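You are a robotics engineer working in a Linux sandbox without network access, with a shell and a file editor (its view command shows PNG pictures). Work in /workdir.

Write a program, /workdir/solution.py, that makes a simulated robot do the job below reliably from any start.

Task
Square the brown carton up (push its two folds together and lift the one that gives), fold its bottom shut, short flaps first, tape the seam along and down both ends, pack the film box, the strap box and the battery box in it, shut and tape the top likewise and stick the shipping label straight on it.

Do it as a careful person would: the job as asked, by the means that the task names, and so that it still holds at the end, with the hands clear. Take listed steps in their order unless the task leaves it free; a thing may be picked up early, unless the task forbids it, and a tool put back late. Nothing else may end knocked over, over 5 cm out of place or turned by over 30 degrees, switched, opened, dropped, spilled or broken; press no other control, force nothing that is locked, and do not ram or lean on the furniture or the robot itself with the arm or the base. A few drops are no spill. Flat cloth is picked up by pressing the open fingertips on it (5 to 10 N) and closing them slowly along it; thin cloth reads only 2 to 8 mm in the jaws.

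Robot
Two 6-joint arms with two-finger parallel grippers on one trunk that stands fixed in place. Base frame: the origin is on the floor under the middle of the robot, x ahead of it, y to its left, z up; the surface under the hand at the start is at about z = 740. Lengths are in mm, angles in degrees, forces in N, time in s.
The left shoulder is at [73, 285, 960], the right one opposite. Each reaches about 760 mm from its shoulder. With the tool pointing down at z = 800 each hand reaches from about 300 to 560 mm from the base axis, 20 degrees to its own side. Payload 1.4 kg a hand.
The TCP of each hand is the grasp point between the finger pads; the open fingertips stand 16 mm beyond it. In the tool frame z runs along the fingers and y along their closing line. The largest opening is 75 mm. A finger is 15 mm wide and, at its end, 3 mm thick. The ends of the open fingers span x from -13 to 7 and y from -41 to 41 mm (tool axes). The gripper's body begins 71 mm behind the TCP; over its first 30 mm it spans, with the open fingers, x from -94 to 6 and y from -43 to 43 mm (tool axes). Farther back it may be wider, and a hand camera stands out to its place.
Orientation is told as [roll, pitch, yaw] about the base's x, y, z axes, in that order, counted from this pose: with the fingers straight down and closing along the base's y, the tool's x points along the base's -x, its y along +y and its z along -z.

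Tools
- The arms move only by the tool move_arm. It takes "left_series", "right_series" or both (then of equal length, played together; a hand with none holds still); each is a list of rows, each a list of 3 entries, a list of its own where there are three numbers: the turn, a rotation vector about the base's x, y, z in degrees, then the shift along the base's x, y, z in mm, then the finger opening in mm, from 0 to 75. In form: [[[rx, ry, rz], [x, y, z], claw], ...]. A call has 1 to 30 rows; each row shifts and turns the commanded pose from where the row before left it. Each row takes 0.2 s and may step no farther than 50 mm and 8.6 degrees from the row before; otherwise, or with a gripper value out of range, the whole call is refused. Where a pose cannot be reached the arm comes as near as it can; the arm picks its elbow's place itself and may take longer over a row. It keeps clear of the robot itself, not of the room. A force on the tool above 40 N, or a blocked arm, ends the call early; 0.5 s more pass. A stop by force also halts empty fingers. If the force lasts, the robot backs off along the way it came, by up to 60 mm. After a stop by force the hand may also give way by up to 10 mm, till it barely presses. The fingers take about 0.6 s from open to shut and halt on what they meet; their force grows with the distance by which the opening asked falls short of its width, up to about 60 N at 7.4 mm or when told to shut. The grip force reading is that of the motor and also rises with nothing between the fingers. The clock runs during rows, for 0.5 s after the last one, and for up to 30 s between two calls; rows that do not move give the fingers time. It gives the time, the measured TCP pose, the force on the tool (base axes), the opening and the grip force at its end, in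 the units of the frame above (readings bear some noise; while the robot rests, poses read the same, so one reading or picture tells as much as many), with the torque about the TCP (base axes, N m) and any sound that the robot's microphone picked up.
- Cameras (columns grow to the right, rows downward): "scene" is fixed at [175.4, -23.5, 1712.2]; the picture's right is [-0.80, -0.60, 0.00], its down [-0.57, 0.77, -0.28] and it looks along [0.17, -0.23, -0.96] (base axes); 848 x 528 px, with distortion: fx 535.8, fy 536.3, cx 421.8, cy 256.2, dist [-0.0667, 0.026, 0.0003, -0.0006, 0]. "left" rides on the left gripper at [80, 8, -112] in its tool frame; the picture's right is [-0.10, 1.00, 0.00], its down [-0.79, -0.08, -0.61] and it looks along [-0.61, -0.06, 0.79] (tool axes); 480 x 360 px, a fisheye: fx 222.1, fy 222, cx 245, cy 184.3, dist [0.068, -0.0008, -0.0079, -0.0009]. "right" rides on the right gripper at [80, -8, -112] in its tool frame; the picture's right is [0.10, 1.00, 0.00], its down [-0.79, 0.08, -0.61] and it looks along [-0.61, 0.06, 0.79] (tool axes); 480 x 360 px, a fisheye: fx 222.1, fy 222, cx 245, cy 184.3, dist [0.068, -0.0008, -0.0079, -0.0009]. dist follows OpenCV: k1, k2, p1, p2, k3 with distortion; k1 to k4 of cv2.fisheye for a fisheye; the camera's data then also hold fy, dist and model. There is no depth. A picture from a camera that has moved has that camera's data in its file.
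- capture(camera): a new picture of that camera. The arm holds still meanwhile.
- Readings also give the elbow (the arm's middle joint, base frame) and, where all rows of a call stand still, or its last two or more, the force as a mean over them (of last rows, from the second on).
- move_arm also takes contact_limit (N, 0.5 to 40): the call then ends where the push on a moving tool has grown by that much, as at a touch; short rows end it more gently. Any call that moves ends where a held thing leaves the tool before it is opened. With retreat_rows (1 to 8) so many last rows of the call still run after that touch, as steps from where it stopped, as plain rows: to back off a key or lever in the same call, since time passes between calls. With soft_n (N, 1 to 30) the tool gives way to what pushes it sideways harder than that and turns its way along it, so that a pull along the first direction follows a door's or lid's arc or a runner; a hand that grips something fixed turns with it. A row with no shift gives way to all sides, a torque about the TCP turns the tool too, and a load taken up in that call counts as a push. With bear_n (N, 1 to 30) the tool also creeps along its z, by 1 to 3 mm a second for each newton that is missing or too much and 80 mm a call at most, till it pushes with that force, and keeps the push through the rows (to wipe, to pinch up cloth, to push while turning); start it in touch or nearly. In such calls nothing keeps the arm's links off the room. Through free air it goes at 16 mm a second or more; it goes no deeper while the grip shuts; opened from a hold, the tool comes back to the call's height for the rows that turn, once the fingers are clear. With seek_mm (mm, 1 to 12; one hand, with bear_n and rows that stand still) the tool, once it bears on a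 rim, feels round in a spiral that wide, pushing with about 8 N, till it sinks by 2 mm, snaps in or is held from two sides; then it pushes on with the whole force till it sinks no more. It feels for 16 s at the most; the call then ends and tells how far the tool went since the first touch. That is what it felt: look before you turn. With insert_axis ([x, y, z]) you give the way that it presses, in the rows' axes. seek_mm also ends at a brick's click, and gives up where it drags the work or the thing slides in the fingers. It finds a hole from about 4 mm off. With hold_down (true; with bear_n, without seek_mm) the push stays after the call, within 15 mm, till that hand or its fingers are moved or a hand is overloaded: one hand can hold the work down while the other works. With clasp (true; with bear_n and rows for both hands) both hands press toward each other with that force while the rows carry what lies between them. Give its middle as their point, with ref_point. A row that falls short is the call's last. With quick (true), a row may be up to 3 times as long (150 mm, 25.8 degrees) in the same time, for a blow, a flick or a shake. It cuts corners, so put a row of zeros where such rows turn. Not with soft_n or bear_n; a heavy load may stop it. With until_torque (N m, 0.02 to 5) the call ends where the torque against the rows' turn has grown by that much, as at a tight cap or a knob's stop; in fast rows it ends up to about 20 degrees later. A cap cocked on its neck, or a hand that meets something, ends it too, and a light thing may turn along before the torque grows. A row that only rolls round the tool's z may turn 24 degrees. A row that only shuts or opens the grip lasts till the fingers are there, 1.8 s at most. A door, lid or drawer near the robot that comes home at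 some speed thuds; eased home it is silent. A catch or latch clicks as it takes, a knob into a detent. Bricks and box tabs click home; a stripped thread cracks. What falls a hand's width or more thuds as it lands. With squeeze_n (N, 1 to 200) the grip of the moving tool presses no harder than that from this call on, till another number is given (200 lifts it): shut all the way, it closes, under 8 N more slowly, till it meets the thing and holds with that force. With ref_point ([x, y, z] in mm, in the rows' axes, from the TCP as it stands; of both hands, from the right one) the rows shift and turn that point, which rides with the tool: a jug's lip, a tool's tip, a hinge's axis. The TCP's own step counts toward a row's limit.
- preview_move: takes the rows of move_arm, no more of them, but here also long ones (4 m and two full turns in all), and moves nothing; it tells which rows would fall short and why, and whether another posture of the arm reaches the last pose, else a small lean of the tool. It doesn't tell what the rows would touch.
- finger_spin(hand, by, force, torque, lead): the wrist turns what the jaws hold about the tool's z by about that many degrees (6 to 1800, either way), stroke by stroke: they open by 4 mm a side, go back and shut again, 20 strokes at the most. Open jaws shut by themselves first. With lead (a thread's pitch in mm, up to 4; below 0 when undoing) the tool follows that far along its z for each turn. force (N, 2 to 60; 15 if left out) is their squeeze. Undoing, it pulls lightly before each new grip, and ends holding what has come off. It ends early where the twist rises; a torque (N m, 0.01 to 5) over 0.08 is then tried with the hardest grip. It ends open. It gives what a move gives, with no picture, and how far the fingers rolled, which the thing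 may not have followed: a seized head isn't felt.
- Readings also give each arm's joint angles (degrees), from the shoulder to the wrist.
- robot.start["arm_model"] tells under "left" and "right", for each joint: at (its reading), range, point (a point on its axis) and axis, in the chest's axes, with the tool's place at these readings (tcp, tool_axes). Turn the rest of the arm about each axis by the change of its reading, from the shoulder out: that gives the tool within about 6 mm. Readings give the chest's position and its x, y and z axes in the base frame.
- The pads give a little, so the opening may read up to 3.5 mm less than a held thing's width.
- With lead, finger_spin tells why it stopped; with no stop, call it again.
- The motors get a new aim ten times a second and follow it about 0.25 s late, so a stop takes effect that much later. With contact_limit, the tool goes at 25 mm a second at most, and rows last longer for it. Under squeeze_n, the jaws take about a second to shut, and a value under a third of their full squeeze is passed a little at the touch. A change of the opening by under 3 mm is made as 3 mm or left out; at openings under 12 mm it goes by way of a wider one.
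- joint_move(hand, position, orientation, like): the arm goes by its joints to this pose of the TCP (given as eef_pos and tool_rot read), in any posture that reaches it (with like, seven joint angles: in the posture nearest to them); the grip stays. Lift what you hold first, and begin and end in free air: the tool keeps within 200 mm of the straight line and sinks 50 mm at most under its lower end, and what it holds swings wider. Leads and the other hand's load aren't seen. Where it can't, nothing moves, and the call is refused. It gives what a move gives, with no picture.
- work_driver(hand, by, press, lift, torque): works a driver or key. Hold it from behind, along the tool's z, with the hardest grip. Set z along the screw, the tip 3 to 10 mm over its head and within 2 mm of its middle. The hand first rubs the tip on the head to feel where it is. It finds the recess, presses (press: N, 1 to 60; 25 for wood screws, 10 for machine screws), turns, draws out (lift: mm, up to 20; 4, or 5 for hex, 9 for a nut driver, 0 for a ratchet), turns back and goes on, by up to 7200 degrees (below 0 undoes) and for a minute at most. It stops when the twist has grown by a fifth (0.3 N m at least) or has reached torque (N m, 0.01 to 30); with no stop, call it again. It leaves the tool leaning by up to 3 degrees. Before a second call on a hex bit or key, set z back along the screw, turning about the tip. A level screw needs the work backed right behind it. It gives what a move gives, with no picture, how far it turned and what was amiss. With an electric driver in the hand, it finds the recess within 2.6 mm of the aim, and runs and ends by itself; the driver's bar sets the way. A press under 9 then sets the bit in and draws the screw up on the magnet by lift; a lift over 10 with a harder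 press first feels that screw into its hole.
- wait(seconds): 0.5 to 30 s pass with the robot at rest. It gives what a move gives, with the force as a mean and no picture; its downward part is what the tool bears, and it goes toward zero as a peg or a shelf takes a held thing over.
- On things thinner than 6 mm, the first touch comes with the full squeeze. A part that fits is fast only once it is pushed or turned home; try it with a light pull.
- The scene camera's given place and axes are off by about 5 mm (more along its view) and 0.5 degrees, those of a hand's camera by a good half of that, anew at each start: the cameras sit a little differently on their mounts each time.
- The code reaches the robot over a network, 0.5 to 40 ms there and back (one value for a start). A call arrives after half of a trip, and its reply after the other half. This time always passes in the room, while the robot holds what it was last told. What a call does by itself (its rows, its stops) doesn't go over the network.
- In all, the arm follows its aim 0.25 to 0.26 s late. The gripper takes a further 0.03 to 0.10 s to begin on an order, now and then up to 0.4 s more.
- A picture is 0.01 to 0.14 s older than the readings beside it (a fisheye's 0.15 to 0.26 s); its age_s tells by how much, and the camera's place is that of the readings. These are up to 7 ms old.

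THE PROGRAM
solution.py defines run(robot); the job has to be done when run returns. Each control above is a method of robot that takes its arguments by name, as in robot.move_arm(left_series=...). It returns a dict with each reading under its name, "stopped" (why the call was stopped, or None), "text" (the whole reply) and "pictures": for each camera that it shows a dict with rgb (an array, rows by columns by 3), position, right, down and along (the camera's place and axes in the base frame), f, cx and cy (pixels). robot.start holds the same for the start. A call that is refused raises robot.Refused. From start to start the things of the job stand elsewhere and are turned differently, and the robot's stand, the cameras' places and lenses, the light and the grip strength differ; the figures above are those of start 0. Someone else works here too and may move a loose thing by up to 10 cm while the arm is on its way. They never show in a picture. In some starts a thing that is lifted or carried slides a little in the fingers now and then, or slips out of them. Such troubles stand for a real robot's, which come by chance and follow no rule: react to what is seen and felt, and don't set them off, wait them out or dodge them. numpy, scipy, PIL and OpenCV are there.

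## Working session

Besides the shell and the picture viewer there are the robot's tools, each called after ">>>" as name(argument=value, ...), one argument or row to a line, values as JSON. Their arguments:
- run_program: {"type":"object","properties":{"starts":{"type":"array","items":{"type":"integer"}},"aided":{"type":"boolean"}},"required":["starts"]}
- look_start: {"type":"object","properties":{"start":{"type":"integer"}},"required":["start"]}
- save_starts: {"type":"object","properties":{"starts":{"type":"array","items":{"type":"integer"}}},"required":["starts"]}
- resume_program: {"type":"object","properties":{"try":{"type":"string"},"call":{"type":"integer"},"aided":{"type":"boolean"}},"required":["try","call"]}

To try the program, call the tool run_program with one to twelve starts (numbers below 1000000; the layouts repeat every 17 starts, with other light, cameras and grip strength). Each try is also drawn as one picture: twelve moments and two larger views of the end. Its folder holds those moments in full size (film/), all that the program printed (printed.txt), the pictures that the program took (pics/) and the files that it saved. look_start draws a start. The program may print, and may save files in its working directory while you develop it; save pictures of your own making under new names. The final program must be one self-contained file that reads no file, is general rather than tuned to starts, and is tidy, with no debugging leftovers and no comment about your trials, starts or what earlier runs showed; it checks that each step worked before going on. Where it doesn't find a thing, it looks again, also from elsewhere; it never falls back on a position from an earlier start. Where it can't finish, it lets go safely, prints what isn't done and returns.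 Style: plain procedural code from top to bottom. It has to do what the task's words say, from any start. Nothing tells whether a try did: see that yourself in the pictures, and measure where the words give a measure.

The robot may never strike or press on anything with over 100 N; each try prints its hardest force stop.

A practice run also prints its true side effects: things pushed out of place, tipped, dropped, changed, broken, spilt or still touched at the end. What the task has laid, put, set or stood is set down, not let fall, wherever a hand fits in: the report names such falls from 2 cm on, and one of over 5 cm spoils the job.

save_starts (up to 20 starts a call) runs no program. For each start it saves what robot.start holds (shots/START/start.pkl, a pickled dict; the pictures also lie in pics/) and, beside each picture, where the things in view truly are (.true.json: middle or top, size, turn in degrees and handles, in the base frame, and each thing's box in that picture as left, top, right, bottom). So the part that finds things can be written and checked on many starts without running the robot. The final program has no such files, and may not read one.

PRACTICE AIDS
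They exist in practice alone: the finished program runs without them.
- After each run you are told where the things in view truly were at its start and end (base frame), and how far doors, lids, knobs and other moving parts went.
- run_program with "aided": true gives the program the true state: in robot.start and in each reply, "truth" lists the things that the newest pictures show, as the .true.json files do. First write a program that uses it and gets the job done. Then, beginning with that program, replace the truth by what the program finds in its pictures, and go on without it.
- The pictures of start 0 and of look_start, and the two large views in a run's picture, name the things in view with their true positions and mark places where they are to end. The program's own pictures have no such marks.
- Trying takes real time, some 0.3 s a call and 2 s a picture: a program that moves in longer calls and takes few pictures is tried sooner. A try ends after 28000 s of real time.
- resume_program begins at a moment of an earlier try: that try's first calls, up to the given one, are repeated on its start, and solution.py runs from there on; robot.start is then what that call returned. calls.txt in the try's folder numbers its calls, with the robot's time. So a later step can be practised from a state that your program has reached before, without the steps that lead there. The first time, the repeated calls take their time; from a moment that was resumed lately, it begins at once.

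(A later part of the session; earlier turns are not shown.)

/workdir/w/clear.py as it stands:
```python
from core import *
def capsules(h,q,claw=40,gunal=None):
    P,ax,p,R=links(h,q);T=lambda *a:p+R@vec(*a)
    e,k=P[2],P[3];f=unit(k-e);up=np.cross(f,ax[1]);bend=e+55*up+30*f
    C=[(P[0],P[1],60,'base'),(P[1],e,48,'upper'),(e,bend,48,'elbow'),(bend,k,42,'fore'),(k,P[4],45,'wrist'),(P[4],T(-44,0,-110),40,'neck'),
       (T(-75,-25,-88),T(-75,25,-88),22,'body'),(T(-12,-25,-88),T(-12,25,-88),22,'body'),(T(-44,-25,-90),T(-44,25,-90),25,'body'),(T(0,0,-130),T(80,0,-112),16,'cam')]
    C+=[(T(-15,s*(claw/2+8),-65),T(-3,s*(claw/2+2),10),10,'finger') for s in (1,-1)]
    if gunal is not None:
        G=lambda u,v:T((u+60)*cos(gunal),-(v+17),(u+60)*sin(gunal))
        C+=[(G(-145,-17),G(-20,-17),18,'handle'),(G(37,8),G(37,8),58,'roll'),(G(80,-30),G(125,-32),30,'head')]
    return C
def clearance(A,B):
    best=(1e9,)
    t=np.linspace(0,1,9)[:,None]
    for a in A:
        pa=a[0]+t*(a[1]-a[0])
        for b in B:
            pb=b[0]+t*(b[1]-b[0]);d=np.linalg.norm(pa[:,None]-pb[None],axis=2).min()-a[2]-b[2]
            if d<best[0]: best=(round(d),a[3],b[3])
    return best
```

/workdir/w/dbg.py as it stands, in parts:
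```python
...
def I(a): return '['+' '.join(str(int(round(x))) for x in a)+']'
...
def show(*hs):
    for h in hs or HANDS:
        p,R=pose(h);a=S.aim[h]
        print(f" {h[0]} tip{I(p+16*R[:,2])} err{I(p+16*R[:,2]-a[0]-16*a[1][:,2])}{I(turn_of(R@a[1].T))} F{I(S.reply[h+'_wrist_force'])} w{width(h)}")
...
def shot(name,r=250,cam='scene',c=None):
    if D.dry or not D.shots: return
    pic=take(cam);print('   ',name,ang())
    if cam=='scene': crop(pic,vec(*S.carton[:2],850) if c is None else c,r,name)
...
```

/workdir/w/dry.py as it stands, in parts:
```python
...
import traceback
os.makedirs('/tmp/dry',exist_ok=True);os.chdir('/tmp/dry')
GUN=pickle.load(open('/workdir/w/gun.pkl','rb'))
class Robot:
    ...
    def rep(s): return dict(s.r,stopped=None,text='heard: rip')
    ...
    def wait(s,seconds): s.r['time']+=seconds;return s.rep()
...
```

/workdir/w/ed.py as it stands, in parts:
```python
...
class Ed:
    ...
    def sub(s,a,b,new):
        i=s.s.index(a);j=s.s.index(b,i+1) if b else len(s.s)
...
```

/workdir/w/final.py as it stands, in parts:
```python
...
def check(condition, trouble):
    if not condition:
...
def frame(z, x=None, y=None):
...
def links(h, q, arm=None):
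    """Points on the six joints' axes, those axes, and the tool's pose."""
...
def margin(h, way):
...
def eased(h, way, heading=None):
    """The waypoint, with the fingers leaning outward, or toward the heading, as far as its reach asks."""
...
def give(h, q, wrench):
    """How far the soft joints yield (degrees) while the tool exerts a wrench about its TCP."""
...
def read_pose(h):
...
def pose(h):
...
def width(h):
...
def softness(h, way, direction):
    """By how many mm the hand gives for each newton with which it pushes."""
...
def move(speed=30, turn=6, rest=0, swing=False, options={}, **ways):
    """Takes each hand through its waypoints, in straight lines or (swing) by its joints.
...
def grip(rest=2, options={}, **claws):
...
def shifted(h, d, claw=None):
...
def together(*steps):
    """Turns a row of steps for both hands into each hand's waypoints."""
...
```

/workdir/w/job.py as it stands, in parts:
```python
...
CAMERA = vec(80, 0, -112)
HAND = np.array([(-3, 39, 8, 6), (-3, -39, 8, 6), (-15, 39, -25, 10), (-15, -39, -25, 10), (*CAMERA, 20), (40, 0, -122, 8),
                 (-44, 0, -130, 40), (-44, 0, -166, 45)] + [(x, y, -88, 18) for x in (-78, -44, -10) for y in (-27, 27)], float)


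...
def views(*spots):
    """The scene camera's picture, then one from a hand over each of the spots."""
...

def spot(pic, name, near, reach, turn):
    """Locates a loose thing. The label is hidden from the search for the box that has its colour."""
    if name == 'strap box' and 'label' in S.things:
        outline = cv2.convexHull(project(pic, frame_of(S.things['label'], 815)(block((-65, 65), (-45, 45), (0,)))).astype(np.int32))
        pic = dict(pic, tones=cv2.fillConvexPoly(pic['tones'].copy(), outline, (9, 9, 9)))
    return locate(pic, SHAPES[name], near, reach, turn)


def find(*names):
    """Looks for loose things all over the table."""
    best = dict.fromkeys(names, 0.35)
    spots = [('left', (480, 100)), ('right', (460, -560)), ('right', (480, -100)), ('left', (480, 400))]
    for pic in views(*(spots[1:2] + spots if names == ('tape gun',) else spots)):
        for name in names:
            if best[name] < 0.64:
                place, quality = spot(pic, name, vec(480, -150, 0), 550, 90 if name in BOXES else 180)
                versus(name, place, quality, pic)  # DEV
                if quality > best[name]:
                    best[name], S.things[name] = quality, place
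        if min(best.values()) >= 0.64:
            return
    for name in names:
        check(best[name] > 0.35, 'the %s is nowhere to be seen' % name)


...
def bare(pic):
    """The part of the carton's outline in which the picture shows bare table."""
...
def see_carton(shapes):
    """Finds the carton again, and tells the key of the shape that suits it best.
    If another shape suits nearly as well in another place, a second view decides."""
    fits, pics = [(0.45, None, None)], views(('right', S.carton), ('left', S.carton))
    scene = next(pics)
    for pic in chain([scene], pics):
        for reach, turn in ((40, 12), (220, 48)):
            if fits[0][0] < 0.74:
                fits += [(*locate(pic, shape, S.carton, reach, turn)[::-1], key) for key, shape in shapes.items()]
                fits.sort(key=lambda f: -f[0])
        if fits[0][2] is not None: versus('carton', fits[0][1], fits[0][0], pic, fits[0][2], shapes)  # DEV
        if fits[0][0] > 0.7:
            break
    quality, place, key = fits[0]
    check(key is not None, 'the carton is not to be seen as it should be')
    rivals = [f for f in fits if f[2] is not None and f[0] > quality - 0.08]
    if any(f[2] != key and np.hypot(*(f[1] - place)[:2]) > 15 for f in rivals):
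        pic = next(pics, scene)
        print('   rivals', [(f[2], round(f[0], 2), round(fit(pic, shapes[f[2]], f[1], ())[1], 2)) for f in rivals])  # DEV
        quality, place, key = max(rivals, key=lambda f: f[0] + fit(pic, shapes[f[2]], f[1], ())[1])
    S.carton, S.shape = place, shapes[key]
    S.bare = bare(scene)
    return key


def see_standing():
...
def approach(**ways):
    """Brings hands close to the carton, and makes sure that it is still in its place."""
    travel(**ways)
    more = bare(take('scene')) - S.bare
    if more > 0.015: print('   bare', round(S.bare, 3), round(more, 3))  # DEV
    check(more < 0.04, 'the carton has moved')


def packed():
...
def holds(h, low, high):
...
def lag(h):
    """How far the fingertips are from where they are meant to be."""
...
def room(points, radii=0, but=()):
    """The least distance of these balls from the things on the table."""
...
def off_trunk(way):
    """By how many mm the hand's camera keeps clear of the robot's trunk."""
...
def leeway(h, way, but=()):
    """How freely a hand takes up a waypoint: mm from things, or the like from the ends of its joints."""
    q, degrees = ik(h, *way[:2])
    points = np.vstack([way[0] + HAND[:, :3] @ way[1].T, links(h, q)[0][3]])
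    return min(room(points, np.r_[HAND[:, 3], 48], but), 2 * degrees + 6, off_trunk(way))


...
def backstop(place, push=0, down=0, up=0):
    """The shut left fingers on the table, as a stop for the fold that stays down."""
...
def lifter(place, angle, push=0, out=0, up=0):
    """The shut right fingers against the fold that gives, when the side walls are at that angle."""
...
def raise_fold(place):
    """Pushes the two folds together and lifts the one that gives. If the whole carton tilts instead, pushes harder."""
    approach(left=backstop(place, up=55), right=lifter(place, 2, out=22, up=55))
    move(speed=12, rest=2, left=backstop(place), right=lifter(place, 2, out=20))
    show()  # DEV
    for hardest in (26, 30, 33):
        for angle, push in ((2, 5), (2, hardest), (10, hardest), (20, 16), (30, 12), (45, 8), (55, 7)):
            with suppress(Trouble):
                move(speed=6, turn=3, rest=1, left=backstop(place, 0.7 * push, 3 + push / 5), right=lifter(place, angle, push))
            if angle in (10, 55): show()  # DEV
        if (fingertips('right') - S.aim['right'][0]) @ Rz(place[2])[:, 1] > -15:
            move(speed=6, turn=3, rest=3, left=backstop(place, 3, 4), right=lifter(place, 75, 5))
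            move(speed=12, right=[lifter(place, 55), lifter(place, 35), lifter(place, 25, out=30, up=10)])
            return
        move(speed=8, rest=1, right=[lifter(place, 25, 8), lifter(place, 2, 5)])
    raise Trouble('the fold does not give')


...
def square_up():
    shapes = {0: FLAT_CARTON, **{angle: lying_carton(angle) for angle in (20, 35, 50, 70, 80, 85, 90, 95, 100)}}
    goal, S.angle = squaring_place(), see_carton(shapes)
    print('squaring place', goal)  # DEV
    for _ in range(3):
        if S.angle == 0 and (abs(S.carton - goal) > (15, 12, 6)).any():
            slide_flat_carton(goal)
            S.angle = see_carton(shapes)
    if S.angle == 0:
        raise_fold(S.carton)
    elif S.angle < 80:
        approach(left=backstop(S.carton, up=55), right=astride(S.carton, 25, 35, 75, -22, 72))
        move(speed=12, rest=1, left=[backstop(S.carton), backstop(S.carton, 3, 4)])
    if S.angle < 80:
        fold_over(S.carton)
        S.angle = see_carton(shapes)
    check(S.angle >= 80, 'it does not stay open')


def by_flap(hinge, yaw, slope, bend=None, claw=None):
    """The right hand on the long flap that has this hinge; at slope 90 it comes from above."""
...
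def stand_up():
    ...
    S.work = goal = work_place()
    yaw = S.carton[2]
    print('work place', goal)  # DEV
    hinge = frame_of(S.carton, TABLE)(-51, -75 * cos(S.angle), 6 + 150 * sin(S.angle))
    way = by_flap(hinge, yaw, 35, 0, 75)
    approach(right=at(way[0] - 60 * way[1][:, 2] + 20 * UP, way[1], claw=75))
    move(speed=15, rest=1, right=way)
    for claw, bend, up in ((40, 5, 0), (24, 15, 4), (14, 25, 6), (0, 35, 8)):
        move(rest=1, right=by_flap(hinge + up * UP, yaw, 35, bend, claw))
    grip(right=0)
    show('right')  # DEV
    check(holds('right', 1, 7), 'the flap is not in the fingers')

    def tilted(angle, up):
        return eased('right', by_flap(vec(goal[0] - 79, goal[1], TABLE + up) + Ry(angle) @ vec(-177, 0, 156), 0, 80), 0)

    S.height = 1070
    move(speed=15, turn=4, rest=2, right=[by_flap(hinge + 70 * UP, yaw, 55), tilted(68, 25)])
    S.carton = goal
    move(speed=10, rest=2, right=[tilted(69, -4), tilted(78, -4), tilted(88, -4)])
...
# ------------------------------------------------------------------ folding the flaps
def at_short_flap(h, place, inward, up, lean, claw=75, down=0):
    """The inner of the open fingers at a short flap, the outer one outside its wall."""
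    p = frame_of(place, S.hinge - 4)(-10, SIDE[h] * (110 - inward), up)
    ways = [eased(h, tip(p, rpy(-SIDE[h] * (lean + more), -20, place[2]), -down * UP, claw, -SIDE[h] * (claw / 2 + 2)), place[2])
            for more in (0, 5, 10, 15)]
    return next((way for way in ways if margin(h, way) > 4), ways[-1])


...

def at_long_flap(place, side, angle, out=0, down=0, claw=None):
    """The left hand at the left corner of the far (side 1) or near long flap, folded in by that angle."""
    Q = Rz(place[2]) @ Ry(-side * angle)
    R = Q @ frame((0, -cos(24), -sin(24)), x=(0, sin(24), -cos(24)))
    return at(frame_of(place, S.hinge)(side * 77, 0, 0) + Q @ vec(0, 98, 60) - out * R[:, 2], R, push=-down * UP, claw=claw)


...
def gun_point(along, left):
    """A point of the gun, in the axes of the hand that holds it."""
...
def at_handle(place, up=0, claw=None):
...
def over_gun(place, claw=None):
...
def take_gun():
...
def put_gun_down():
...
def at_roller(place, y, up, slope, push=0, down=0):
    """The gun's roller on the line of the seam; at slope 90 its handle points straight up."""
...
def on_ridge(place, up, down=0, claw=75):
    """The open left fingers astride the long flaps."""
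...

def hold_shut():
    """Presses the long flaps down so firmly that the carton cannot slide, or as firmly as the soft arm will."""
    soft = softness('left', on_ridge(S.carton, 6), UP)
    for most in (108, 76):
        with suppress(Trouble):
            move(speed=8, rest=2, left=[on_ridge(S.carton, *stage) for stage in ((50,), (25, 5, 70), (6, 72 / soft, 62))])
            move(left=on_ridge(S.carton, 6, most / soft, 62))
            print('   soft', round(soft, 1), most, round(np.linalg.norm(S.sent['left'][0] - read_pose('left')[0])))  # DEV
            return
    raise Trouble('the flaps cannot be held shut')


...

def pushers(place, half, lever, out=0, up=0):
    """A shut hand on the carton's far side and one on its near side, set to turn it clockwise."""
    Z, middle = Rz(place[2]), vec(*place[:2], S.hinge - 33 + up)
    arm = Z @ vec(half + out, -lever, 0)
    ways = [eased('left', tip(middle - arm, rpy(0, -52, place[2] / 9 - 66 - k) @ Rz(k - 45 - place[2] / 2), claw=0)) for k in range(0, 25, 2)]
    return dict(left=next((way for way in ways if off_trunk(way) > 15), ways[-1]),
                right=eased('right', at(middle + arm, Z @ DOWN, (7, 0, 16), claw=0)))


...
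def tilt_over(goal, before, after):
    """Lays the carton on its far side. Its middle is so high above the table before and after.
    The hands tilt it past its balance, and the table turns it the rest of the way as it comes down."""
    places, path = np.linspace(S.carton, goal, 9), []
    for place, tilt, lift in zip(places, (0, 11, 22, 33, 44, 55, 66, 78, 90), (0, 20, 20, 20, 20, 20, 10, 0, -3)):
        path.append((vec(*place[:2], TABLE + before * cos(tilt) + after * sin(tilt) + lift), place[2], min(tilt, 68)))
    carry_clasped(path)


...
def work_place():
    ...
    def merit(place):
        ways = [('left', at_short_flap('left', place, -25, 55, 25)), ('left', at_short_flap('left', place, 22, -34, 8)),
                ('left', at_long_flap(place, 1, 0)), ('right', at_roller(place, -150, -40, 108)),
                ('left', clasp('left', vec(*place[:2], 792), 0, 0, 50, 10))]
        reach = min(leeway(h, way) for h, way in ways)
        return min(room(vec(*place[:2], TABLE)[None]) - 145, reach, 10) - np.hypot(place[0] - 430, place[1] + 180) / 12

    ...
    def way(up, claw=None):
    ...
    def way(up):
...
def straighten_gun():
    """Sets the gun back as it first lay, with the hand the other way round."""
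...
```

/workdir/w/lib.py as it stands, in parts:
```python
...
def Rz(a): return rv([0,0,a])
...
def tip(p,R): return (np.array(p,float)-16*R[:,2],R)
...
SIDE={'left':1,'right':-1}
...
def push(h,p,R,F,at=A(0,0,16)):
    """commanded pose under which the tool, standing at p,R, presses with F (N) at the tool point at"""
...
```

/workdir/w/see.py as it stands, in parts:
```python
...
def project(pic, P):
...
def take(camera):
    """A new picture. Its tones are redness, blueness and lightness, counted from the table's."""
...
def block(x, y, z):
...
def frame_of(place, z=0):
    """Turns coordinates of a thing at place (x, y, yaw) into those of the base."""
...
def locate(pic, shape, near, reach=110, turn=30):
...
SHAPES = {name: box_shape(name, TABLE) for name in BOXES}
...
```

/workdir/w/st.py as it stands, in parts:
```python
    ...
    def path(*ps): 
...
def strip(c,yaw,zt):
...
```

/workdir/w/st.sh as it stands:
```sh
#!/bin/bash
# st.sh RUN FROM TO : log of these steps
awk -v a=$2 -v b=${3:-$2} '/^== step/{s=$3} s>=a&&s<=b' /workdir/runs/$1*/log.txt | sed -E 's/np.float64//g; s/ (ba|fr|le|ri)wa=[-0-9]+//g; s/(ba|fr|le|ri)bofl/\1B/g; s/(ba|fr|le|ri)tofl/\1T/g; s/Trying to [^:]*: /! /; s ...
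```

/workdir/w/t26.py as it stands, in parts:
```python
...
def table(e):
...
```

View /workdir/w/a.png

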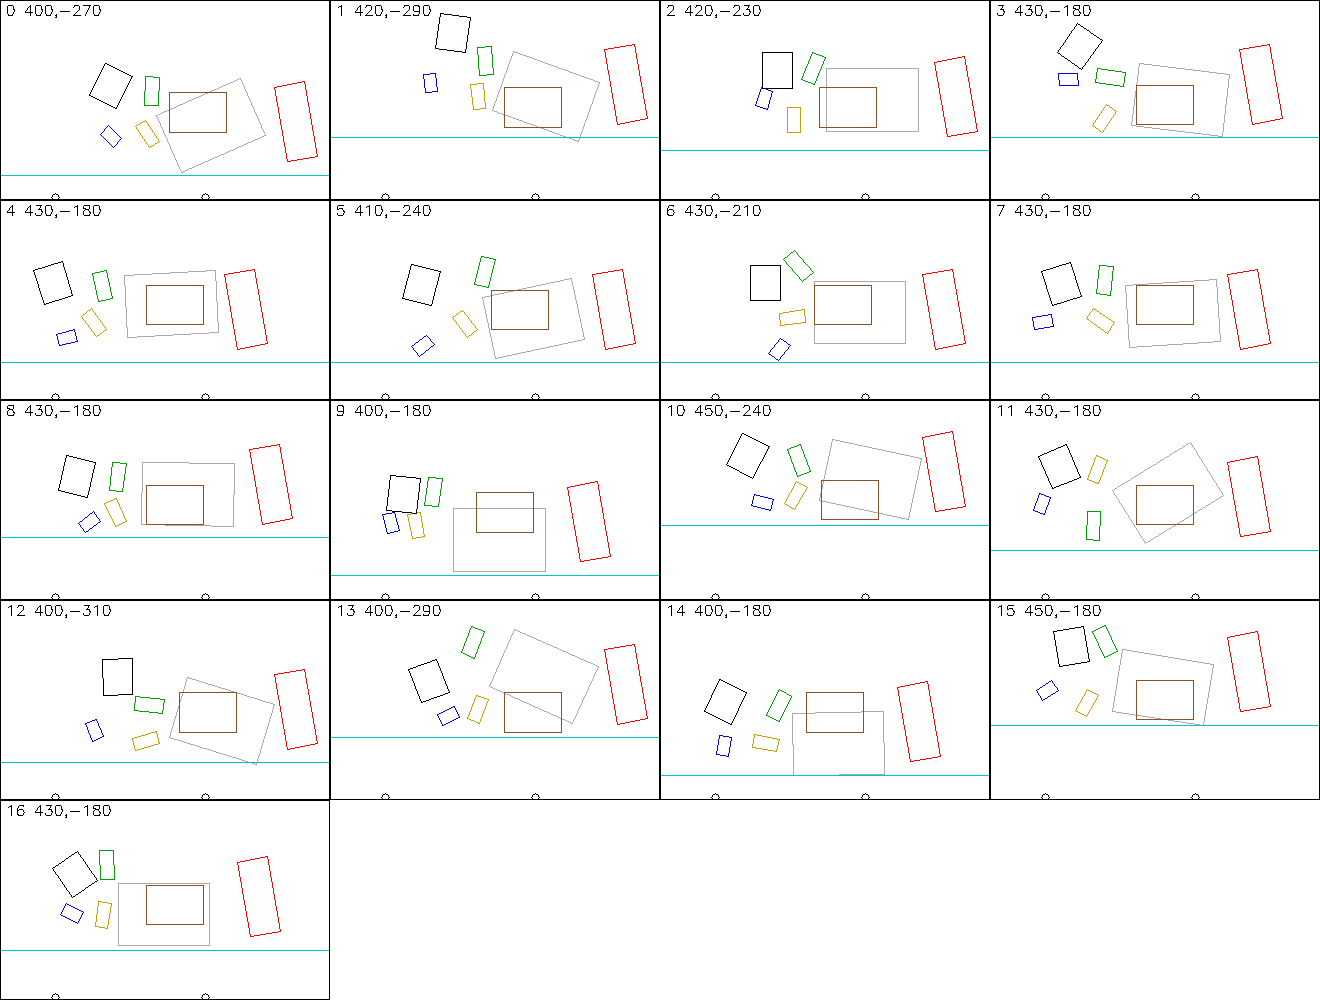

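```bash
cd /workdir/w; N=30 W=170 ./st.sh 092_start34 1 3; N=16 W=170 X='rivals' ./st.sh 092_start34 11 12; N=14 W=170 ./st.sh 092_start38 2 2
```

```text
== step 1 call 51 t 82.4
  see label scene [481 87 -25] q0.86  true [493 83 815] -116.0
  see tape gun scene [354 -655 12] q0.80  
  see film box scene [474 -84 -1] q0.82  true [485 -88 759] 177.0
  see strap box scene [303 -66 33] q0.93  true [314 -70 760] 33.0
  see battery box scene [293 79 47] q0.80  true [304 76 755] 45.0
== step 2 call 53 t 84.1
  scene [306 -249 25] q0.97 0  [317 -256 742] -65.0 0
squaring place [ 420. -250.    0.]
 r tip[441 -328 750] err[16 -3 3][-1 -3 0] F[-8 2 10] w75.0
  scene [435 -256 2] q0.97 0  [447 -263 742] -88.0 0
 l tip[417 -135 743] err[2 2 2][0 0 1] F[-5 6 2] w0.0
 r tip[430 -534 743] err[-2 1 0][0 0 1] F[0 -1 3] w0.0
STOP row 6 (right hand): the arm was blocked
 l tip[417 -139 743] err[1 2 0][0 0 0] F[-1 2 0] w0.0
 r tip[422 -505 766] err[0 -1 0][0 0 0] F[1 0 0] w0.0
 l tip[416 -139 742] err[1 0 3][0 0 0] F[6 -2 3] w0.0
 r tip[420 -441 861] err[-8 8 -7][2 2 0] F[6 -8 3] w0.0
 r tip[420 -249 844] err[2 0 16][2 -1 -1] F[0 -5 11] w50.5
    135  [455 -257 742] -91.0 0
  scene [445 -251 -1] q0.91 95  [454 -255 742] -91.0 0
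== step 3 call 90 t 194.7
  scene [445 -251 -1] q0.91 lying  [454 -255 742] -91.0 0
  see film box scene [555 -53 29] q0.82  true [567 -57 759] -151.0
  see strap box scene [303 -66 33] q0.93  true [314 -70 760] 33.0
  see battery box scene [293 79 47] q0.80  true [304 76 755] 45.0
work place [ 400. -220.    0.]
 r tip[369 -240 942] err[7 -2 16][0 -4 0] F[1 -3 -4] w2.8
 r tip[464 -217 972] err[0 -2 15][0 -2 -1] F[-8 -2 5] w2.5
    stand  baB=14 baT=6 leT=1 [328 -227 872] -91.0 92
== step 11 call 275 t 584.7
  scene [393 -228 0] q0.70 standing  [481 -235 866] 90.0 90
clasp {'left': ((44.204441561481254), -60, 55), 'right': ((45.805015556764005), -70, 55)}
 l tip[393 -116 869] err[1 -1 3][-1 0 0] F[-5 16 1] w0.0
 r tip[385 -337 864] err[-8 5 -2][2 1 0] F[2 -12 1] w0.0
    clasp  baB=90 frB=90 leB=96 leT=1 riB=98 [481 -235 867] 90.0 90
 l tip[420 -109 820] err[0 -3 4][0 -1 0] F[1 5 3] w0.0
 r tip[414 -328 822] err[-6 6 6][1 1 -1] F[0 -7 5] w0.0
    carried  baB=90 frB=90 frT=1 leB=95 leT=1 [425 -226 742] 89.0 0
  scene [411 -212 -1] q0.87 lying  [425 -225 742] 89.0 0
== step 12 call 297 t 634.2
  scene [412 -212 0] q0.88 lying  [425 -225 742] 89.0 0
clasp {'left': ((19.47175413231721), -55, 55), 'right': ((53.438815810936205), -70, 55)}
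 l tip[417 -102 829] err[5 -3 10][-1 -1 0] F[-4 13 1] w0.0
 r tip[403 -321 811] err[-9 4 -8][1 2 0] F[-2 -12 3] w0.0
    clasp  baB=90 frB=90 frT=1 leB=95 leT=1 [427 -218 743] 88.0 1
== step 2 call 53 t 86.0
  scene [430 -93 3] q0.98 0  [429 -92 742] -87.0 0
squaring place [ 445. -100.    5.]
STOP row 7 (left hand): the force on the tool passed its limit at 40 N 
! an arm was stopped on its way.
  scene [430 -93 3] q0.98 0  [429 -92 742] -87.0 0
squaring place [ 445. -100.    5.]
 l tip[404 29 738] err[-5 4 -3][1 1 0] F[-3 4 5] w0.0
 r tip[429 -372 743] err[-2 0 -1][0 0 0] F[0 -2 2] w0.0
 l tip[403 24 740] err[-6 5 1][0 1 0] F[-7 26 14] w0.0
 r tip[417 -326 770] err[-12 15 -1][4 2 0] F[1 -25 0] w0.0
 l tip[403 28 739] err[-5 4 0][1 1 0] F[3 2 3] w0.0
 r tip[417 -275 862] err[-9 12 -6][3 2 1] F[1 -6 -2] w0.0
 r tip[418 -76 844] err[4 10 16][3 -1 0] F[-5 -4 6] w49.9
```

```bash
cd /workdir/w; N=34 W=170 X='rivals' ./st.sh 092_start34 12 12 | tail -27; N=24 W=170 X='rivals' ./st.sh 092_start37 11 12; ls /workdir/runs/092_start34*/s*png | xargs -n1 basename | tr '\n' ' '
```

```text
 r tip[398 -330 795] err[-2 3 3][1 0 -1] F[0 -7 5] w0.0
    carried  baB=90 frB=90 frT=1 leB=94 leT=1 riB=96 [368 -225 776] 88.0 44
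  scene [380 -224 -2] q0.84 lying  leT=1 [356 -223 757] 88.0 18
! it has fallen back.
  scene [379 -224 -2] q0.84 lying  leT=1 [356 -223 757] 88.0 18
clasp {'left': ((25.15896313311282), -60, 55), 'right': ((49.44774568341177), -65, 55)}
 l tip[387 -112 827] err[4 -1 8][-1 -1 0] F[-1 12 0] w0.0
 r tip[365 -332 813] err[-9 6 -6][1 1 -1] F[-3 -11 1] w0.0
    clasp  baB=90 frB=90 frT=1 leB=94 leT=1 [361 -228 756] 87.0 14
 l tip[404 -113 808] err[4 -7 16][-2 0 0] F[1 6 5] w0.0
 r tip[394 -333 799] err[-6 1 7][0 1 -1] F[-8 -6 3] w0.0
    carried  baB=90 frB=90 frT=1 leB=94 leT=1 riT=1 [379 -228 753] 88.0 13
  scene [393 -225 0] q0.87 lying  leT=1 [379 -227 753] 88.0 13
! it has fallen back.
  scene [393 -225 -1] q0.87 lying  leT=1 [379 -227 753] 88.0 13
clasp {'left': ((19.47175413231721), -55, 55), 'right': ((53.92276003420491), -65, 55)}
 l tip[397 -112 825] err[2 -1 6][-1 -1 0] F[-2 13 0] w0.0
 r tip[382 -332 813] err[-9 6 -6][2 2 0] F[-1 -12 0] w0.0
    clasp  baB=90 frB=90 frT=1 leB=94 leT=1 riT=1 [384 -229 752] 88.0 9
 l tip[401 -111 804] err[1 -5 12][-2 1 0] F[-6 10 4] w0.0
 r tip[392 -331 797] err[-8 3 5][0 2 -1] F[-1 -9 5] w0.0
    carried  baB=90 frB=90 frT=1 leB=94 leT=1 riT=1 [381 -227 752] 88.0 12
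  scene [395 -223 -2] q0.87 lying  leT=1 [382 -225 753] 88.0 12
! it has fallen back.
  scene [395 -224 -2] q0.87 lying  leT=1 [382 -225 753] 88.0 12
clasp {'left': ((19.47175413231721), -55, 55), 'right': ((54.254161546314506), -65, 55)}
 l tip[401 -111 824] err[2 0 5][-1 0 0] F[-2 12 -1] w0.0
== step 11 call 334 t 694.5
  scene [430 -197 1] q0.70 standing  [510 -197 866] 93.0 90
clasp {'left': ((48.161276845466375), -65, 55), 'right': ((50.376251736887866), -80, 55)}
 l tip[423 -85 870] err[-4 -2 4][-1 0 -1] F[-5 13 2] w0.0
 r tip[425 -306 859] err[-7 4 -7][2 2 1] F[-1 -12 3] w0.0
    clasp  baB=90 frB=90 leB=95 riB=98 [510 -195 867] 92.0 90
 l tip[448 -66 820] err[-2 0 4][0 0 0] F[-3 7 4] w0.0
 r tip[447 -288 823] err[-3 6 7][2 1 0] F[1 -7 6] w0.0
    carried  baB=90 frB=90 frT=1 leB=94 [448 -179 742] 90.0 0
  scene [405 -172 0] q0.88 standing  [448 -180 742] 90.0 0
== step 12 call 356 t 744.3
  scene [405 -175 0] q0.89 upright  [448 -180 742] 90.0 0
clasp {'left': ((33.308603008698725), -55, 55), 'right': ((55.237281151808034), -70, 55)}
 l tip[440 -64 824] err[-2 -2 5][-1 -1 0] F[-3 12 -1] w0.0
 r tip[435 -285 813] err[-7 3 -6][1 2 1] F[0 -11 3] w0.0
    clasp  baB=90 frB=90 frT=1 leB=94 [448 -175 742] 90.0 0
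 l tip[430 -66 795] err[0 1 3][0 -1 0] F[-4 10 2] w0.0
 r tip[428 -287 799] err[-2 7 7][1 1 0] F[1 -5 6] w0.0
    carried  baB=90 frB=90 frT=1 leB=93 riB=95 [354 -177 792] 89.0 90
  scene [428 -174 0] q0.91 upright  [354 -177 792] 89.0 90
s01_135.png s02_see.png s03_see.png s04_stand.png s05_see.png s06_see.png s07_short.png s08_see.png s09_down.png s10_see.png s11_down.png s12_see.png s13_down.png s14_see.png s15_hold.png s16_taped.png s17_see.png s18_spun.png s19_see.png s20_see.png s21_spun.png s22_see.png s23_see.png s24_hold.png s25_taped.png s26_see.png s27_clasp.png s28_carried.png s29_see.png s30_see.png s31_clasp.png s32_carried.png s33_see.png s34_see.png s35_clasp.png s36_carried.png s37_see.png s38_see.png s39_clasp.png s40_carried.png s41_see.png s42_see.png s43_clasp.png s44_carried.png s45_see.png 
```

```bash
cd /workdir/w; d=$(ls -d /workdir/runs/092_start34*); python3 mont.py a.png 3 1 $d/s31* $d/s32* $d/s33* $d/s35* $d/s36* $d/s37*
```

```text
(no output)
```

View /workdir/w/a.png

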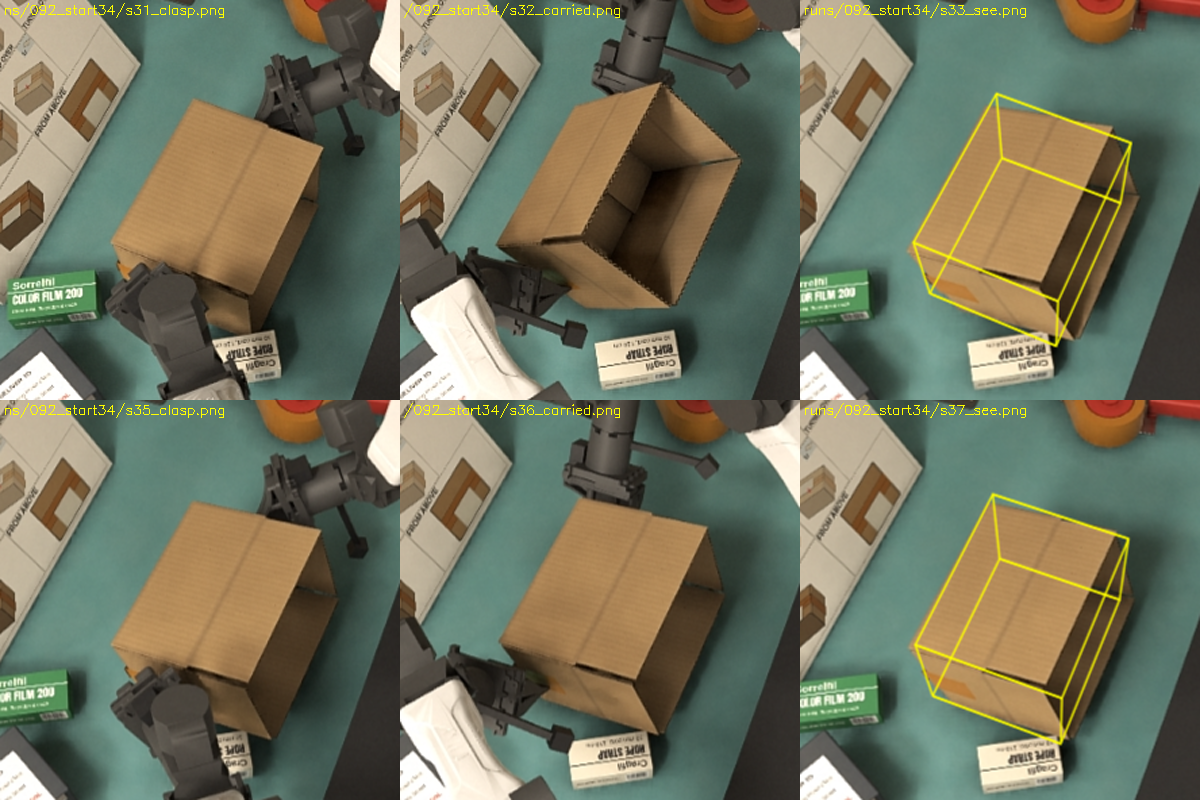

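```bash
cd /workdir/w; d=$(ls -d /workdir/runs/092_start38*); sed -n 53,66p $d/calls.txt | cut -c1-200; grep -n "STOP" $d/log.txt | head -2; cat $d/printed.txt | head -5; python3 - <<'X'
from job import *
S.arm=dict(DRAWING)
pl=vec(430,-93,3)
for up in (55,0): w=backstop(pl,up=up);print(ik('left',*w[:2]),softness('left',w,UP))
X
```

```text
53 86.0 s capture
54 87.5 s capture
55 94.5 s move_arm
56 97.3 s move_arm
57 97.3 s capture
58 99.3 s move_arm
59 100.0 s joint_move
60 100.8 s joint_move
61 102.1 s move_arm
62 103.4 s move_arm
63 104.8 s move_arm
64 106.1 s move_arm
65 107.9 s move_arm
66 113.7 s move_arm
14:STOP row 7 (left hand): the force on the tool passed its limit at 40 N 
33:STOP row 2 (right hand): the held thing left the tool
(array([ 28. ,  31.3, 110. ,  12.7,  75.2,  31. ]), np.float64(65.03382475848981)) 5.133805302538881
(array([ 29.4,  40.3, 110.5,   2.8,  75.8,  32.3]), np.float64(64.50051534375233)) 5.286406308106044
```

```bash
cd /workdir/w; cat > t32.py <<'X'
from job import *
S.arm=dict(DRAWING)
def br(h,place,lean,off,out=0,up=0):
    return tip(frame_of(place, S.hinge - 18)(0, SIDE[h]*(116+out), up), rpy(0,-lean,place[2]-SIDE[h]*(90-off)),claw=0)
def ky(h,w):
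    q=ik(h,*w[:2])[0];C=np.array([fk(h,q+give(h,q,np.r_[d,np.cross(16*w[1][:,2]/1000,d)]))[0]-fk(h,q)[0] for d in np.eye(3)])+0.35*np.eye(3)
    F=np.linalg.solve(C[1:,1:],[1,0]);return '%.1f/%.1f/%.1f'%(1/F[0],F[1]/F[0],(C[0,1:]@F)/F[0])
for h in HANDS:
 for S.hinge in (917,846):
  for pl in ((380,-220,0),(400,-170,5),(450,-170,-5),(400,-310,0),(450,-290,0)):
    print(h,S.hinge,pl,*[ '%d,%d:'%(l,o)+'%d'%min(margin(h,br(h,vec(*pl),l,o,a,u)) for a,u in ((0,0),(25,0),(30,80)))+' '+ky(h,br(h,vec(*pl),l,o)) for l,o in ((60,0),(60,12),(70,0),(70,12))],sep='  ')
X
python3 t32.py
```

```text
left  917  (380, -220, 0)  60,0:43 2.5/0.4/1.5  60,12:55 2.6/0.4/2.0  70,0:37 2.1/0.3/1.6  70,12:49 2.2/0.3/2.1
left  917  (400, -170, 5)  60,0:43 2.5/0.4/1.7  60,12:50 2.7/0.4/2.1  70,0:36 2.1/0.3/1.7  70,12:41 2.4/0.3/2.2
left  917  (450, -170, -5)  60,0:33 3.3/0.3/1.6  60,12:41 3.3/0.3/2.1  70,0:24 2.8/0.3/1.7  70,12:34 2.8/0.3/2.2
left  917  (400, -310, 0)  60,0:49 2.8/0.4/1.9  60,12:61 3.0/0.4/2.4  70,0:43 2.4/0.3/2.0  70,12:57 2.5/0.3/2.5
left  917  (450, -290, 0)  60,0:39 3.3/0.3/2.2  60,12:56 3.4/0.3/2.6  70,0:38 2.8/0.3/2.3  70,12:51 2.9/0.3/2.8
left  846  (380, -220, 0)  60,0:43 2.4/0.5/1.6  60,12:53 2.5/0.5/2.1  70,0:37 2.0/0.4/1.6  70,12:40 2.2/0.4/2.1
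left  846  (400, -170, 5)  60,0:43 2.4/0.5/1.7  60,12:45 2.6/0.5/2.2  70,0:36 2.1/0.4/1.7  70,12:36 2.4/0.4/2.2
left  846  (450, -170, -5)  60,0:33 3.2/0.4/1.7  60,12:41 3.1/0.4/2.2  70,0:24 2.7/0.3/1.7  70,12:34 2.8/0.3/2.2
left  846  (400, -310, 0)  60,0:49 2.7/0.4/2.0  60,12:61 2.8/0.4/2.5  70,0:43 2.3/0.4/2.0  70,12:49 2.4/0.4/2.6
left  846  (450, -290, 0)  60,0:45 3.1/0.4/2.3  60,12:56 3.2/0.4/2.7  70,0:38 2.7/0.3/2.3  70,12:51 2.8/0.3/2.9
right  917  (380, -220, 0)  60,0:-28 2.8/-0.4/-0.6  60,12:-16 3.0/-0.4/-1.3  70,0:-39 2.3/-0.3/-0.4  70,12:-27 2.5/-0.3/-1.0
right  917  (400, -170, 5)  60,0:-27 2.9/-0.4/-0.3  60,12:-11 3.0/-0.4/-1.1  70,0:-38 2.5/-0.3/-0.1  70,12:-23 2.5/-0.3/-0.8
right  917  (450, -170, -5)  60,0:-16 3.3/-0.3/-0.9  60,12:5 3.7/-0.3/-1.6  70,0:-28 2.8/-0.3/-0.6  70,12:-3 3.1/-0.2/-1.3
right  917  (400, -310, 0)  60,0:-58 3.0/-0.4/-0.1  60,12:-38 3.3/-0.4/-0.8  70,0:-67 2.5/-0.3/0.1  70,12:-51 2.7/-0.3/-0.6
right  917  (450, -290, 0)  60,0:-54 3.4/-0.3/-0.0  60,12:-47 3.7/-0.3/-0.7  70,0:-63 2.8/-0.3/0.3  70,12:-58 3.1/-0.2/-0.5
right  846  (380, -220, 0)  60,0:-23 2.9/-0.4/-0.9  60,12:-11 3.2/-0.4/-1.6  70,0:-35 2.5/-0.3/-0.6  70,12:-26 2.7/-0.3/-1.3
right  846  (400, -170, 5)  60,0:-18 3.0/-0.4/-0.6  60,12:-3 3.2/-0.4/-1.3  70,0:-31 2.6/-0.3/-0.3  70,12:-18 2.7/-0.3/-1.0
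right  846  (450, -170, -5)  60,0:-4 3.4/-0.3/-1.1  60,12:15 3.8/-0.3/-1.9  70,0:-19 2.9/-0.2/-0.8  70,12:2 3.2/-0.2/-1.5
right  846  (400, -310, 0)  60,0:-36 3.3/-0.3/-0.5  60,12:-22 3.7/-0.3/-1.1  70,0:-54 2.8/-0.3/-0.2  70,12:-35 3.0/-0.2/-0.9
right  846  (450, -290, 0)  60,0:-47 3.6/-0.3/-0.3  60,12:-22 3.9/-0.3/-1.0  70,0:-56 3.0/-0.2/0.0  70,12:-39 3.3/-0.2/-0.7
```

```bash
cd /workdir/w; cp job.py job_v3.py; cat > /tmp/e.py <<'X'
from ed import Ed
with Ed('job.py') as e:
    e.sub('def spot(pic','def find(', '''def without(pic, name):
    """The picture with a thing blanked out, if its place is known."""
    if name not in S.things:
        return pic
    outline = project(pic, frame_of(S.things[name])(SHAPES[name][name == 'label'][1][0]))
    mask = cv2.fillConvexPoly(np.zeros(pic['tones'].shape[:2]), cv2.convexHull(outline.astype(np.int32)), 1)
    return dict(pic, tones=np.where(cv2.dilate(mask, np.ones((11, 11)))[..., None], np.float32(9), pic['tones']))


def spot(pic, name, near, reach, turn):
    """Locates a loose thing. The label is hidden from the search for the box that has its colour."""
    return locate(without(pic, 'label') if name == 'strap box' else pic, SHAPES[name], near, reach, turn)


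''')
    e.rep("fits, pics = [(0.45, None, None)], views(('right', S.carton), ('left', S.carton))","fits, pics = [(0.45, None, None)], (without(pic, 'tape gun') for pic in views(('right', S.carton), ('left', S.carton)))")
    e.rep("more = bare(take('scene')) - S.bare","more = bare(without(take('scene'), 'tape gun')) - S.bare")
    e.rep('''HAND = np.array([(-3, 39, 8, 6), (-3, -39, 8, 6), (-15, 39, -25, 10), (-15, -39, -25, 10), (*CAMERA, 20), (40, 0, -122, 8),
                 (-44, 0, -130, 40), (-44, 0, -166, 45)] + [(x, y, -88, 18) for x in (-78, -44, -10) for y in (-27, 27)], float)
''','''

def hand_balls(claw):
    """Balls (x, y, z, radius) that cover a hand, in its tool axes."""
    fingers = [(x, s * (claw / 2 + 2), z, r) for x, z, r in ((-3, 8, 6), (-15, -25, 10), (-35, -55, 18)) for s in (1, -1)]
    body = [(x, y, -88, 18) for x in (-78, -44, -10) for y in (-27, 27)] + [(-44, 0, -130, 40), (-44, 0, -166, 45)]
    return np.array(fingers + body + [(40, 0, -122, 8), (*CAMERA, 20)])
''')
    e.rep('''    points = np.vstack([way[0] + HAND[:, :3] @ way[1].T, links(h, q)[0][3]])
    return min(room(points, np.r_[HAND[:, 3], 48], but), 2 * degrees + 6, off_trunk(way))''','''    balls = hand_balls(75 if way[3] is None else way[3])
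    points = np.vstack([way[0] + balls[:, :3] @ way[1].T, links(h, q)[0][3]])
    return min(room(points, np.r_[balls[:, 3], 48], but), 2 * degrees + 6, off_trunk(way))''')
    e.rep('''    move(speed=12, rest=2, left=backstop(place), right=lifter(place, 2, out=20))
''','''    move(speed=12, left=backstop(place, up=14), right=lifter(place, 2, out=20, up=14))
    move(speed=3, rest=2, left=backstop(place), right=lifter(place, 2, out=20))
''')
    e.rep('''        move(speed=12, rest=1, left=[backstop(S.carton), backstop(S.carton, 3, 4)])''','''        move(speed=5, rest=1, left=[backstop(S.carton), backstop(S.carton, 3, 4)])''')
    e.rep('''        move(rest=1, right=by_flap(hinge + up * UP, yaw, 35, bend, claw))
    grip(right=0)
    show('right')  # DEV
    check(holds('right', 1, 7),''','''        with suppress(Trouble):
            move(rest=1, right=by_flap(hinge + up * UP, yaw, 35, bend, claw))
    grip(right=0)
    show('right')  # DEV
    check(holds('right', 1, 10),''')
    e.sub('def at_short_flap(','def at_long_flap(','''def at_short_flap(h, place, inward, up, lean, claw=75, push=(0, 0)):
    """The inner of the open fingers at a short flap, the outer one outside its wall. It pushes inward and down."""
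    p = frame_of(place, S.hinge - 4)(-10, SIDE[h] * (110 - inward), up)
    force = -Rz(place[2]) @ vec(0, SIDE[h] * push[0], push[1])
    ways = [eased(h, tip(p, rpy(-SIDE[h] * (lean + more), -20, place[2]), force, claw, -SIDE[h] * (claw / 2 + 2)), place[2])
            for more in (0, 5, 10, 15)]
    return next((way for way in ways if margin(h, way) > 4), ways[-1])


def fold_short_flaps():
    """Folds both in at once, and squeezes them toward their walls so far that they spring back to level."""
    def both(*stages):
        return together(*[{h: at_short_flap(h, S.carton, *stage) for h in HANDS} for stage in stages])

    def arc(angle, lean):
        return 54 * sin(angle), 54 * cos(angle), lean, 75, (1 + angle / 30) * vec(cos(angle), sin(angle))

    see_standing()
    approach(**{h: at_short_flap(h, S.carton, -30, 100, 25) for h in HANDS})
    move(speed=15, **both((-25, 55, 25)))
    move(speed=10, **both((-5, 54, 25), arc(20, 25), arc(45, 25), arc(70, 20), arc(95, 15), (40, -35, 12, 75, (0, 2))))
    show(); shot('arc')  # DEV
    move(speed=8, rest=2, options=dict(squeeze_n=16), **both((35, -38, 10, 50, (0, 2)), (20, -36, 8, 20, (0, 2))))
    wait(6)
    show(); shot('short')  # DEV
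    astride_walls = lag('left')[1] - lag('right')[1] < 18
    squeezed = all(holds(h, 10, 44 if packed() else 27) and lag(h)[2] < 20 for h in HANDS)
    move(speed=15, options=dict(squeeze_n=200), **both((35, -30, 12, 60), (38, 10, 15), (20, 50, 20), (-10, 110, 25)))
    check(astride_walls and squeezed, 'they do not go down far enough')
    S.flaps['short'] = 90


''')
    e.rep("R = Q @ frame((0, -cos(24), -sin(24)), x=(0, sin(24), -cos(24)))","R = Q @ frame((0, -cos(8), -sin(8)), x=(0, sin(8), -cos(8)))")
    e.rep("Q @ vec(0, 98, 60) - out","Q @ vec(0, 100, 58) - out")
    e.sub('def hold_shut(','def pushers(','''def brace(place, push=0, out=0, up=0):
    """The shut left fingers against the left wall, where they take up the roller's push."""
    p = frame_of(place, S.hinge - 18)(0, 114 + out, up)
    return tip(p, rpy(0, -60, place[2] - 90), Rz(place[2]) @ vec(0, -push, 0), 0)


def roller_place():
    p, R = pose('right')
    return (p + R @ gun_point(138, -48) - frame_of(S.carton, S.hinge + 2)(0, 0, 0)) @ Rz(S.carton[2])


def unwound():
    return ' '.join(S.heard).count('rip')


def roll(*stages, braced=False):
    ways = dict(right=[at_roller(S.carton, *stage) for stage in stages])
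    if braced:
        ways['left'] = [brace(S.carton, stage[3]) for stage in stages]
    move(speed=8, rest=1, **ways)
    print(' roller', I(roller_place()), I(S.reply['right_wrist_force']), width('right'), unwound(), 'left', I(lag('left')), round(np.linalg.norm(S.sent['right'][0] - read_pose('right')[0])))  # DEV


def roll_along_seam():
    """Rolls the tape on past the middle of the seam, and pulls it off against the blade."""
    check(roller_place()[2] > 0, 'the roller has missed the top')
    before = unwound()
    roll((35, 12.5, 90, 1, 6))
    shot('taped')  # DEV
    check(unwound() > before + 1, 'the tape does not stick on the seam')
    check('snap' not in ' '.join(S.heard), 'the tape has torn')
    move(speed=12, right=[at_roller(S.carton, 35, 14, 118, 0, 3), at_roller(S.carton, 20, 60, 120), at_roller(S.carton, -150, 110, 105)])
    print('heard', S.heard)  # DEV


def tack_seam():
    """While the left hand holds the long flaps down, joins them with a first strip."""
    place, S.heard = S.carton, []
    approach(left=on_ridge(place, 75))
    weight = 62 / softness('left', on_ridge(place, 6), UP)
    move(speed=8, rest=2, left=[on_ridge(place, *stage) for stage in ((50,), (25, 5, 70), (6, weight, 62))])
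    show('left'); shot('hold')  # DEV
    move(swing=True, right=at_roller(place, -150, 110, 105))
    move(speed=15, right=at_roller(place, -90, 30, 90))
    roll((-90, 12, 90, 0, 3), (-90, 12, 90, 0, 6.5))
    roll_along_seam()
    move(speed=12, left=[on_ridge(place, 8, 2, 62), on_ridge(place, 75)])


def lay_strip():
    """While the left hand backs the carton, tapes up its right end and on along the seam."""
    place, S.heard = S.carton, []
    approach(left=brace(place, 0, 30, 70))
    move(swing=True, right=at_roller(place, -190, 60, 100))
    move(speed=15, left=brace(place, 0, 20), right=at_roller(place, -150, -40, 108))
    roll(*[(-126, -43, 108, push) for push in (0, 2, 3.5, 5, 6)], braced=True)
    roll((-126, -30, 106, 6, -1))
    z = -30 - roller_place()[2]
    roll((-126, z - 8, 104, 6, -1))
    check(unwound(), 'the tape does not stick on the wall')
    y = roller_place()[1]
    roll((y, z - 6, 102, 1, -1), (y + 1, z + 18, 97, 1, -1), (y + 7, z + 20, 95, 1, -1), braced=True)
    roll((y + 9, 12, 90, 1, 3), (y + 9, 12, 90, 1, 6.5))
    roll_along_seam()
    move(speed=15, left=[brace(place, 0, 20), brace(place, 0, 30, 70)])


def tape_end():
    if S.gun_astray:
        straighten_gun()
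    see_standing()
    take_gun()
    try:
        move(speed=15, right=[at_handle(S.things['tape gun'], 60), over_gun(S.things['tape gun'])])
        if S.flaps['near'] < 90:
            tack_seam()
        lay_strip()
    except Trouble:
        if np.linalg.norm(roller_place()) < 200:
            move(speed=12, left=shifted('left', 0), right=[at_roller(S.carton, roller_place()[1] - 15, 60, 105), at_roller(S.carton, -150, 110, 105)])
        raise
    finally:
        put_gun_down()
    S.flaps.update(far=90, near=90)


''')
    e.rep('''    for place, tilt, lift in zip(places, (0, 11, 22, 33, 44, 55, 66, 78, 90), (0, 20, 20, 20, 20, 20, 10, 0, -3)):
        path.append((vec(*place[:2], TABLE + before * cos(tilt) + after * sin(tilt) + lift), place[2], min(tilt, 68)))''','''    for place, tilt, lift in zip(places, (0, 5, 18, 31, 44, 55, 66, 78, 90), (0, 26, 28, 28, 25, 18, 6, -1, -3)):
        back = min(tilt / 55, 0.8) * (before * (1 - sin(max(tilt, 50))) + after * cos(max(tilt, 50)))
        path.append((vec(place[0] - back, place[1], TABLE + before * cos(tilt) + after * sin(tilt) + lift), place[2], min(tilt, 68)))''')
    e.rep("The hands tilt it past its balance, and the table turns it the rest of the way as it comes down.","The hands tilt it past its balance, and roll it the rest of the way over its edge on the table.")
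    e.rep("        return min(room(vec(*place[:2], TABLE)[None]) - 145, reach, 10)","        lying = frame_of(place, TABLE)(block(np.linspace(-125, 100, 6), (-114, 114), (0,)))\n        return min(room(vec(*place[:2], TABLE)[None]) - 145, room(lying) - 20, reach, 10)")
X
python3 /tmp/e.py; cat ed.py; grep -n "HAND\b" *.py | grep -v "job_v" | head; (G=40 N=9 python3 dry.py 0 12 > /tmp/d1.txt 2>&1 &  sed 's#/tmp/dry#/tmp/dry2#g' dry.py > dry2.py;  G=40 N=9 python3 dry2.py 9 15 > /tmp/d2.txt 2>&1; wait); cat /tmp/d1.txt /tmp/d2.txt
```

```text
"""tiny editing helper: with Ed('job.py') as e: e.rep(a,b); e.sub(start,end,new)"""
class Ed:
    def __init__(s,f): s.f=f;s.s=open(f).read()
    def __enter__(s): return s
    def __exit__(s,t,*a):
        if t is None: open(s.f,'w').write(s.s)
    def rep(s,a,b):
        assert a in s.s,a
        s.s=s.s.replace(a,b)
    def sub(s,a,b,new):
        i=s.s.index(a);j=s.s.index(b,i+1) if b else len(s.s)
        s.s=s.s[:i]+new+s.s[j:]
final.py:610:HAND = np.array([(-3, 39, 8, 6), (-3, -39, 8, 6), (-15, 39, -25, 10), (-15, -39, -25, 10), (*CAMERA, 20), (40, 0, -122, 8),
final.py:793:    points = np.vstack([way[0] + HAND[:, :3] @ way[1].T, links(h, q)[0][3]])
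final.py:794:    return min(room(points, np.r_[HAND[:, 3], 48], but), 2 * degrees + 6, off_trunk(way))
job.py:13:HAND = np.array([(-3, 39, 8, 6), (-3, -39, 8, 6), (-15, 39, -25, 10), (-15, -39, -25, 10), (*CAMERA, 20), (40, 0, -122, 8),
job.py:203:    points = np.vstack([way[0] + HAND[:, :3] @ way[1].T, links(h, q)[0][3]])
job.py:204:    return min(room(points, np.r_[HAND[:, 3], 48], but), 2 * degrees + 6, off_trunk(way))
st.py:72:HAND=np.array([(x,y,z,r) for x,y,z,r in [(-3,39,8,6),(-3,-39,8,6),(-15,39,-25,10),(-15,-39,-25,10),(80,0,-112,20),(40,0,-122,8),(-44,0,-130,40),(-44,0,-166,45)]+[(x,y,-88,18) for x in (-78,-44,-10) for y in (-27,27)]],float)
st.py:77:    p,R=way[:2];q,m=ik(h,p,R);P=np.vstack([p+HAND[:,:3]@R.T,links(h,q)[0][3]]);r=np.r_[HAND[:,3],48]
0 squaring place [ 420. -260.    0.] work place [ 400. -270.    0.] soft 8.5 108 129 soft 8.5 108 129 soft 7.6 108 130 soft 7.6 108 130 label (90, 22) 11 
     GAP 3 stand_up:328r -20 trunk/-234,998
12 squaring place [ 445. -280.  -10.] work place [ 400. -310.    0.] soft 9.0 108 130 soft 9.0 108 130 
     12 left [ 406. -187.  845.] [44. 81. 14. 63. 62. 52.] soft 7.7 108 130 soft 7.7 108 130 label (-90, 15) 12 
     GAP 9 turn_quarter:559 26 body/elbow
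9 squaring place [ 420. -110.   20.] work place [ 400. -180.    0.] soft 7.4 108 128 soft 7.4 108 128 soft 7.6 108 130 soft 7.6 108 130 label (90, 38) 7 
     GAP 2 fold_over:282l -67 trunk/167,994 
     GAP 3 stand_up:328r -15 trunk/-168,998
15 squaring place [ 445. -130.    0.] work place [ 450. -180.    0.] soft 7.6 108 128 soft 7.6 108 128 soft 7.9 108 130 soft 7.9 108 130 label (-90, 15) 12Traceback (most recent call last):
  File "/tmp/e.py", line 1, in <module>
    from ed import Ed
ModuleNotFoundError: No module named 'ed'
```

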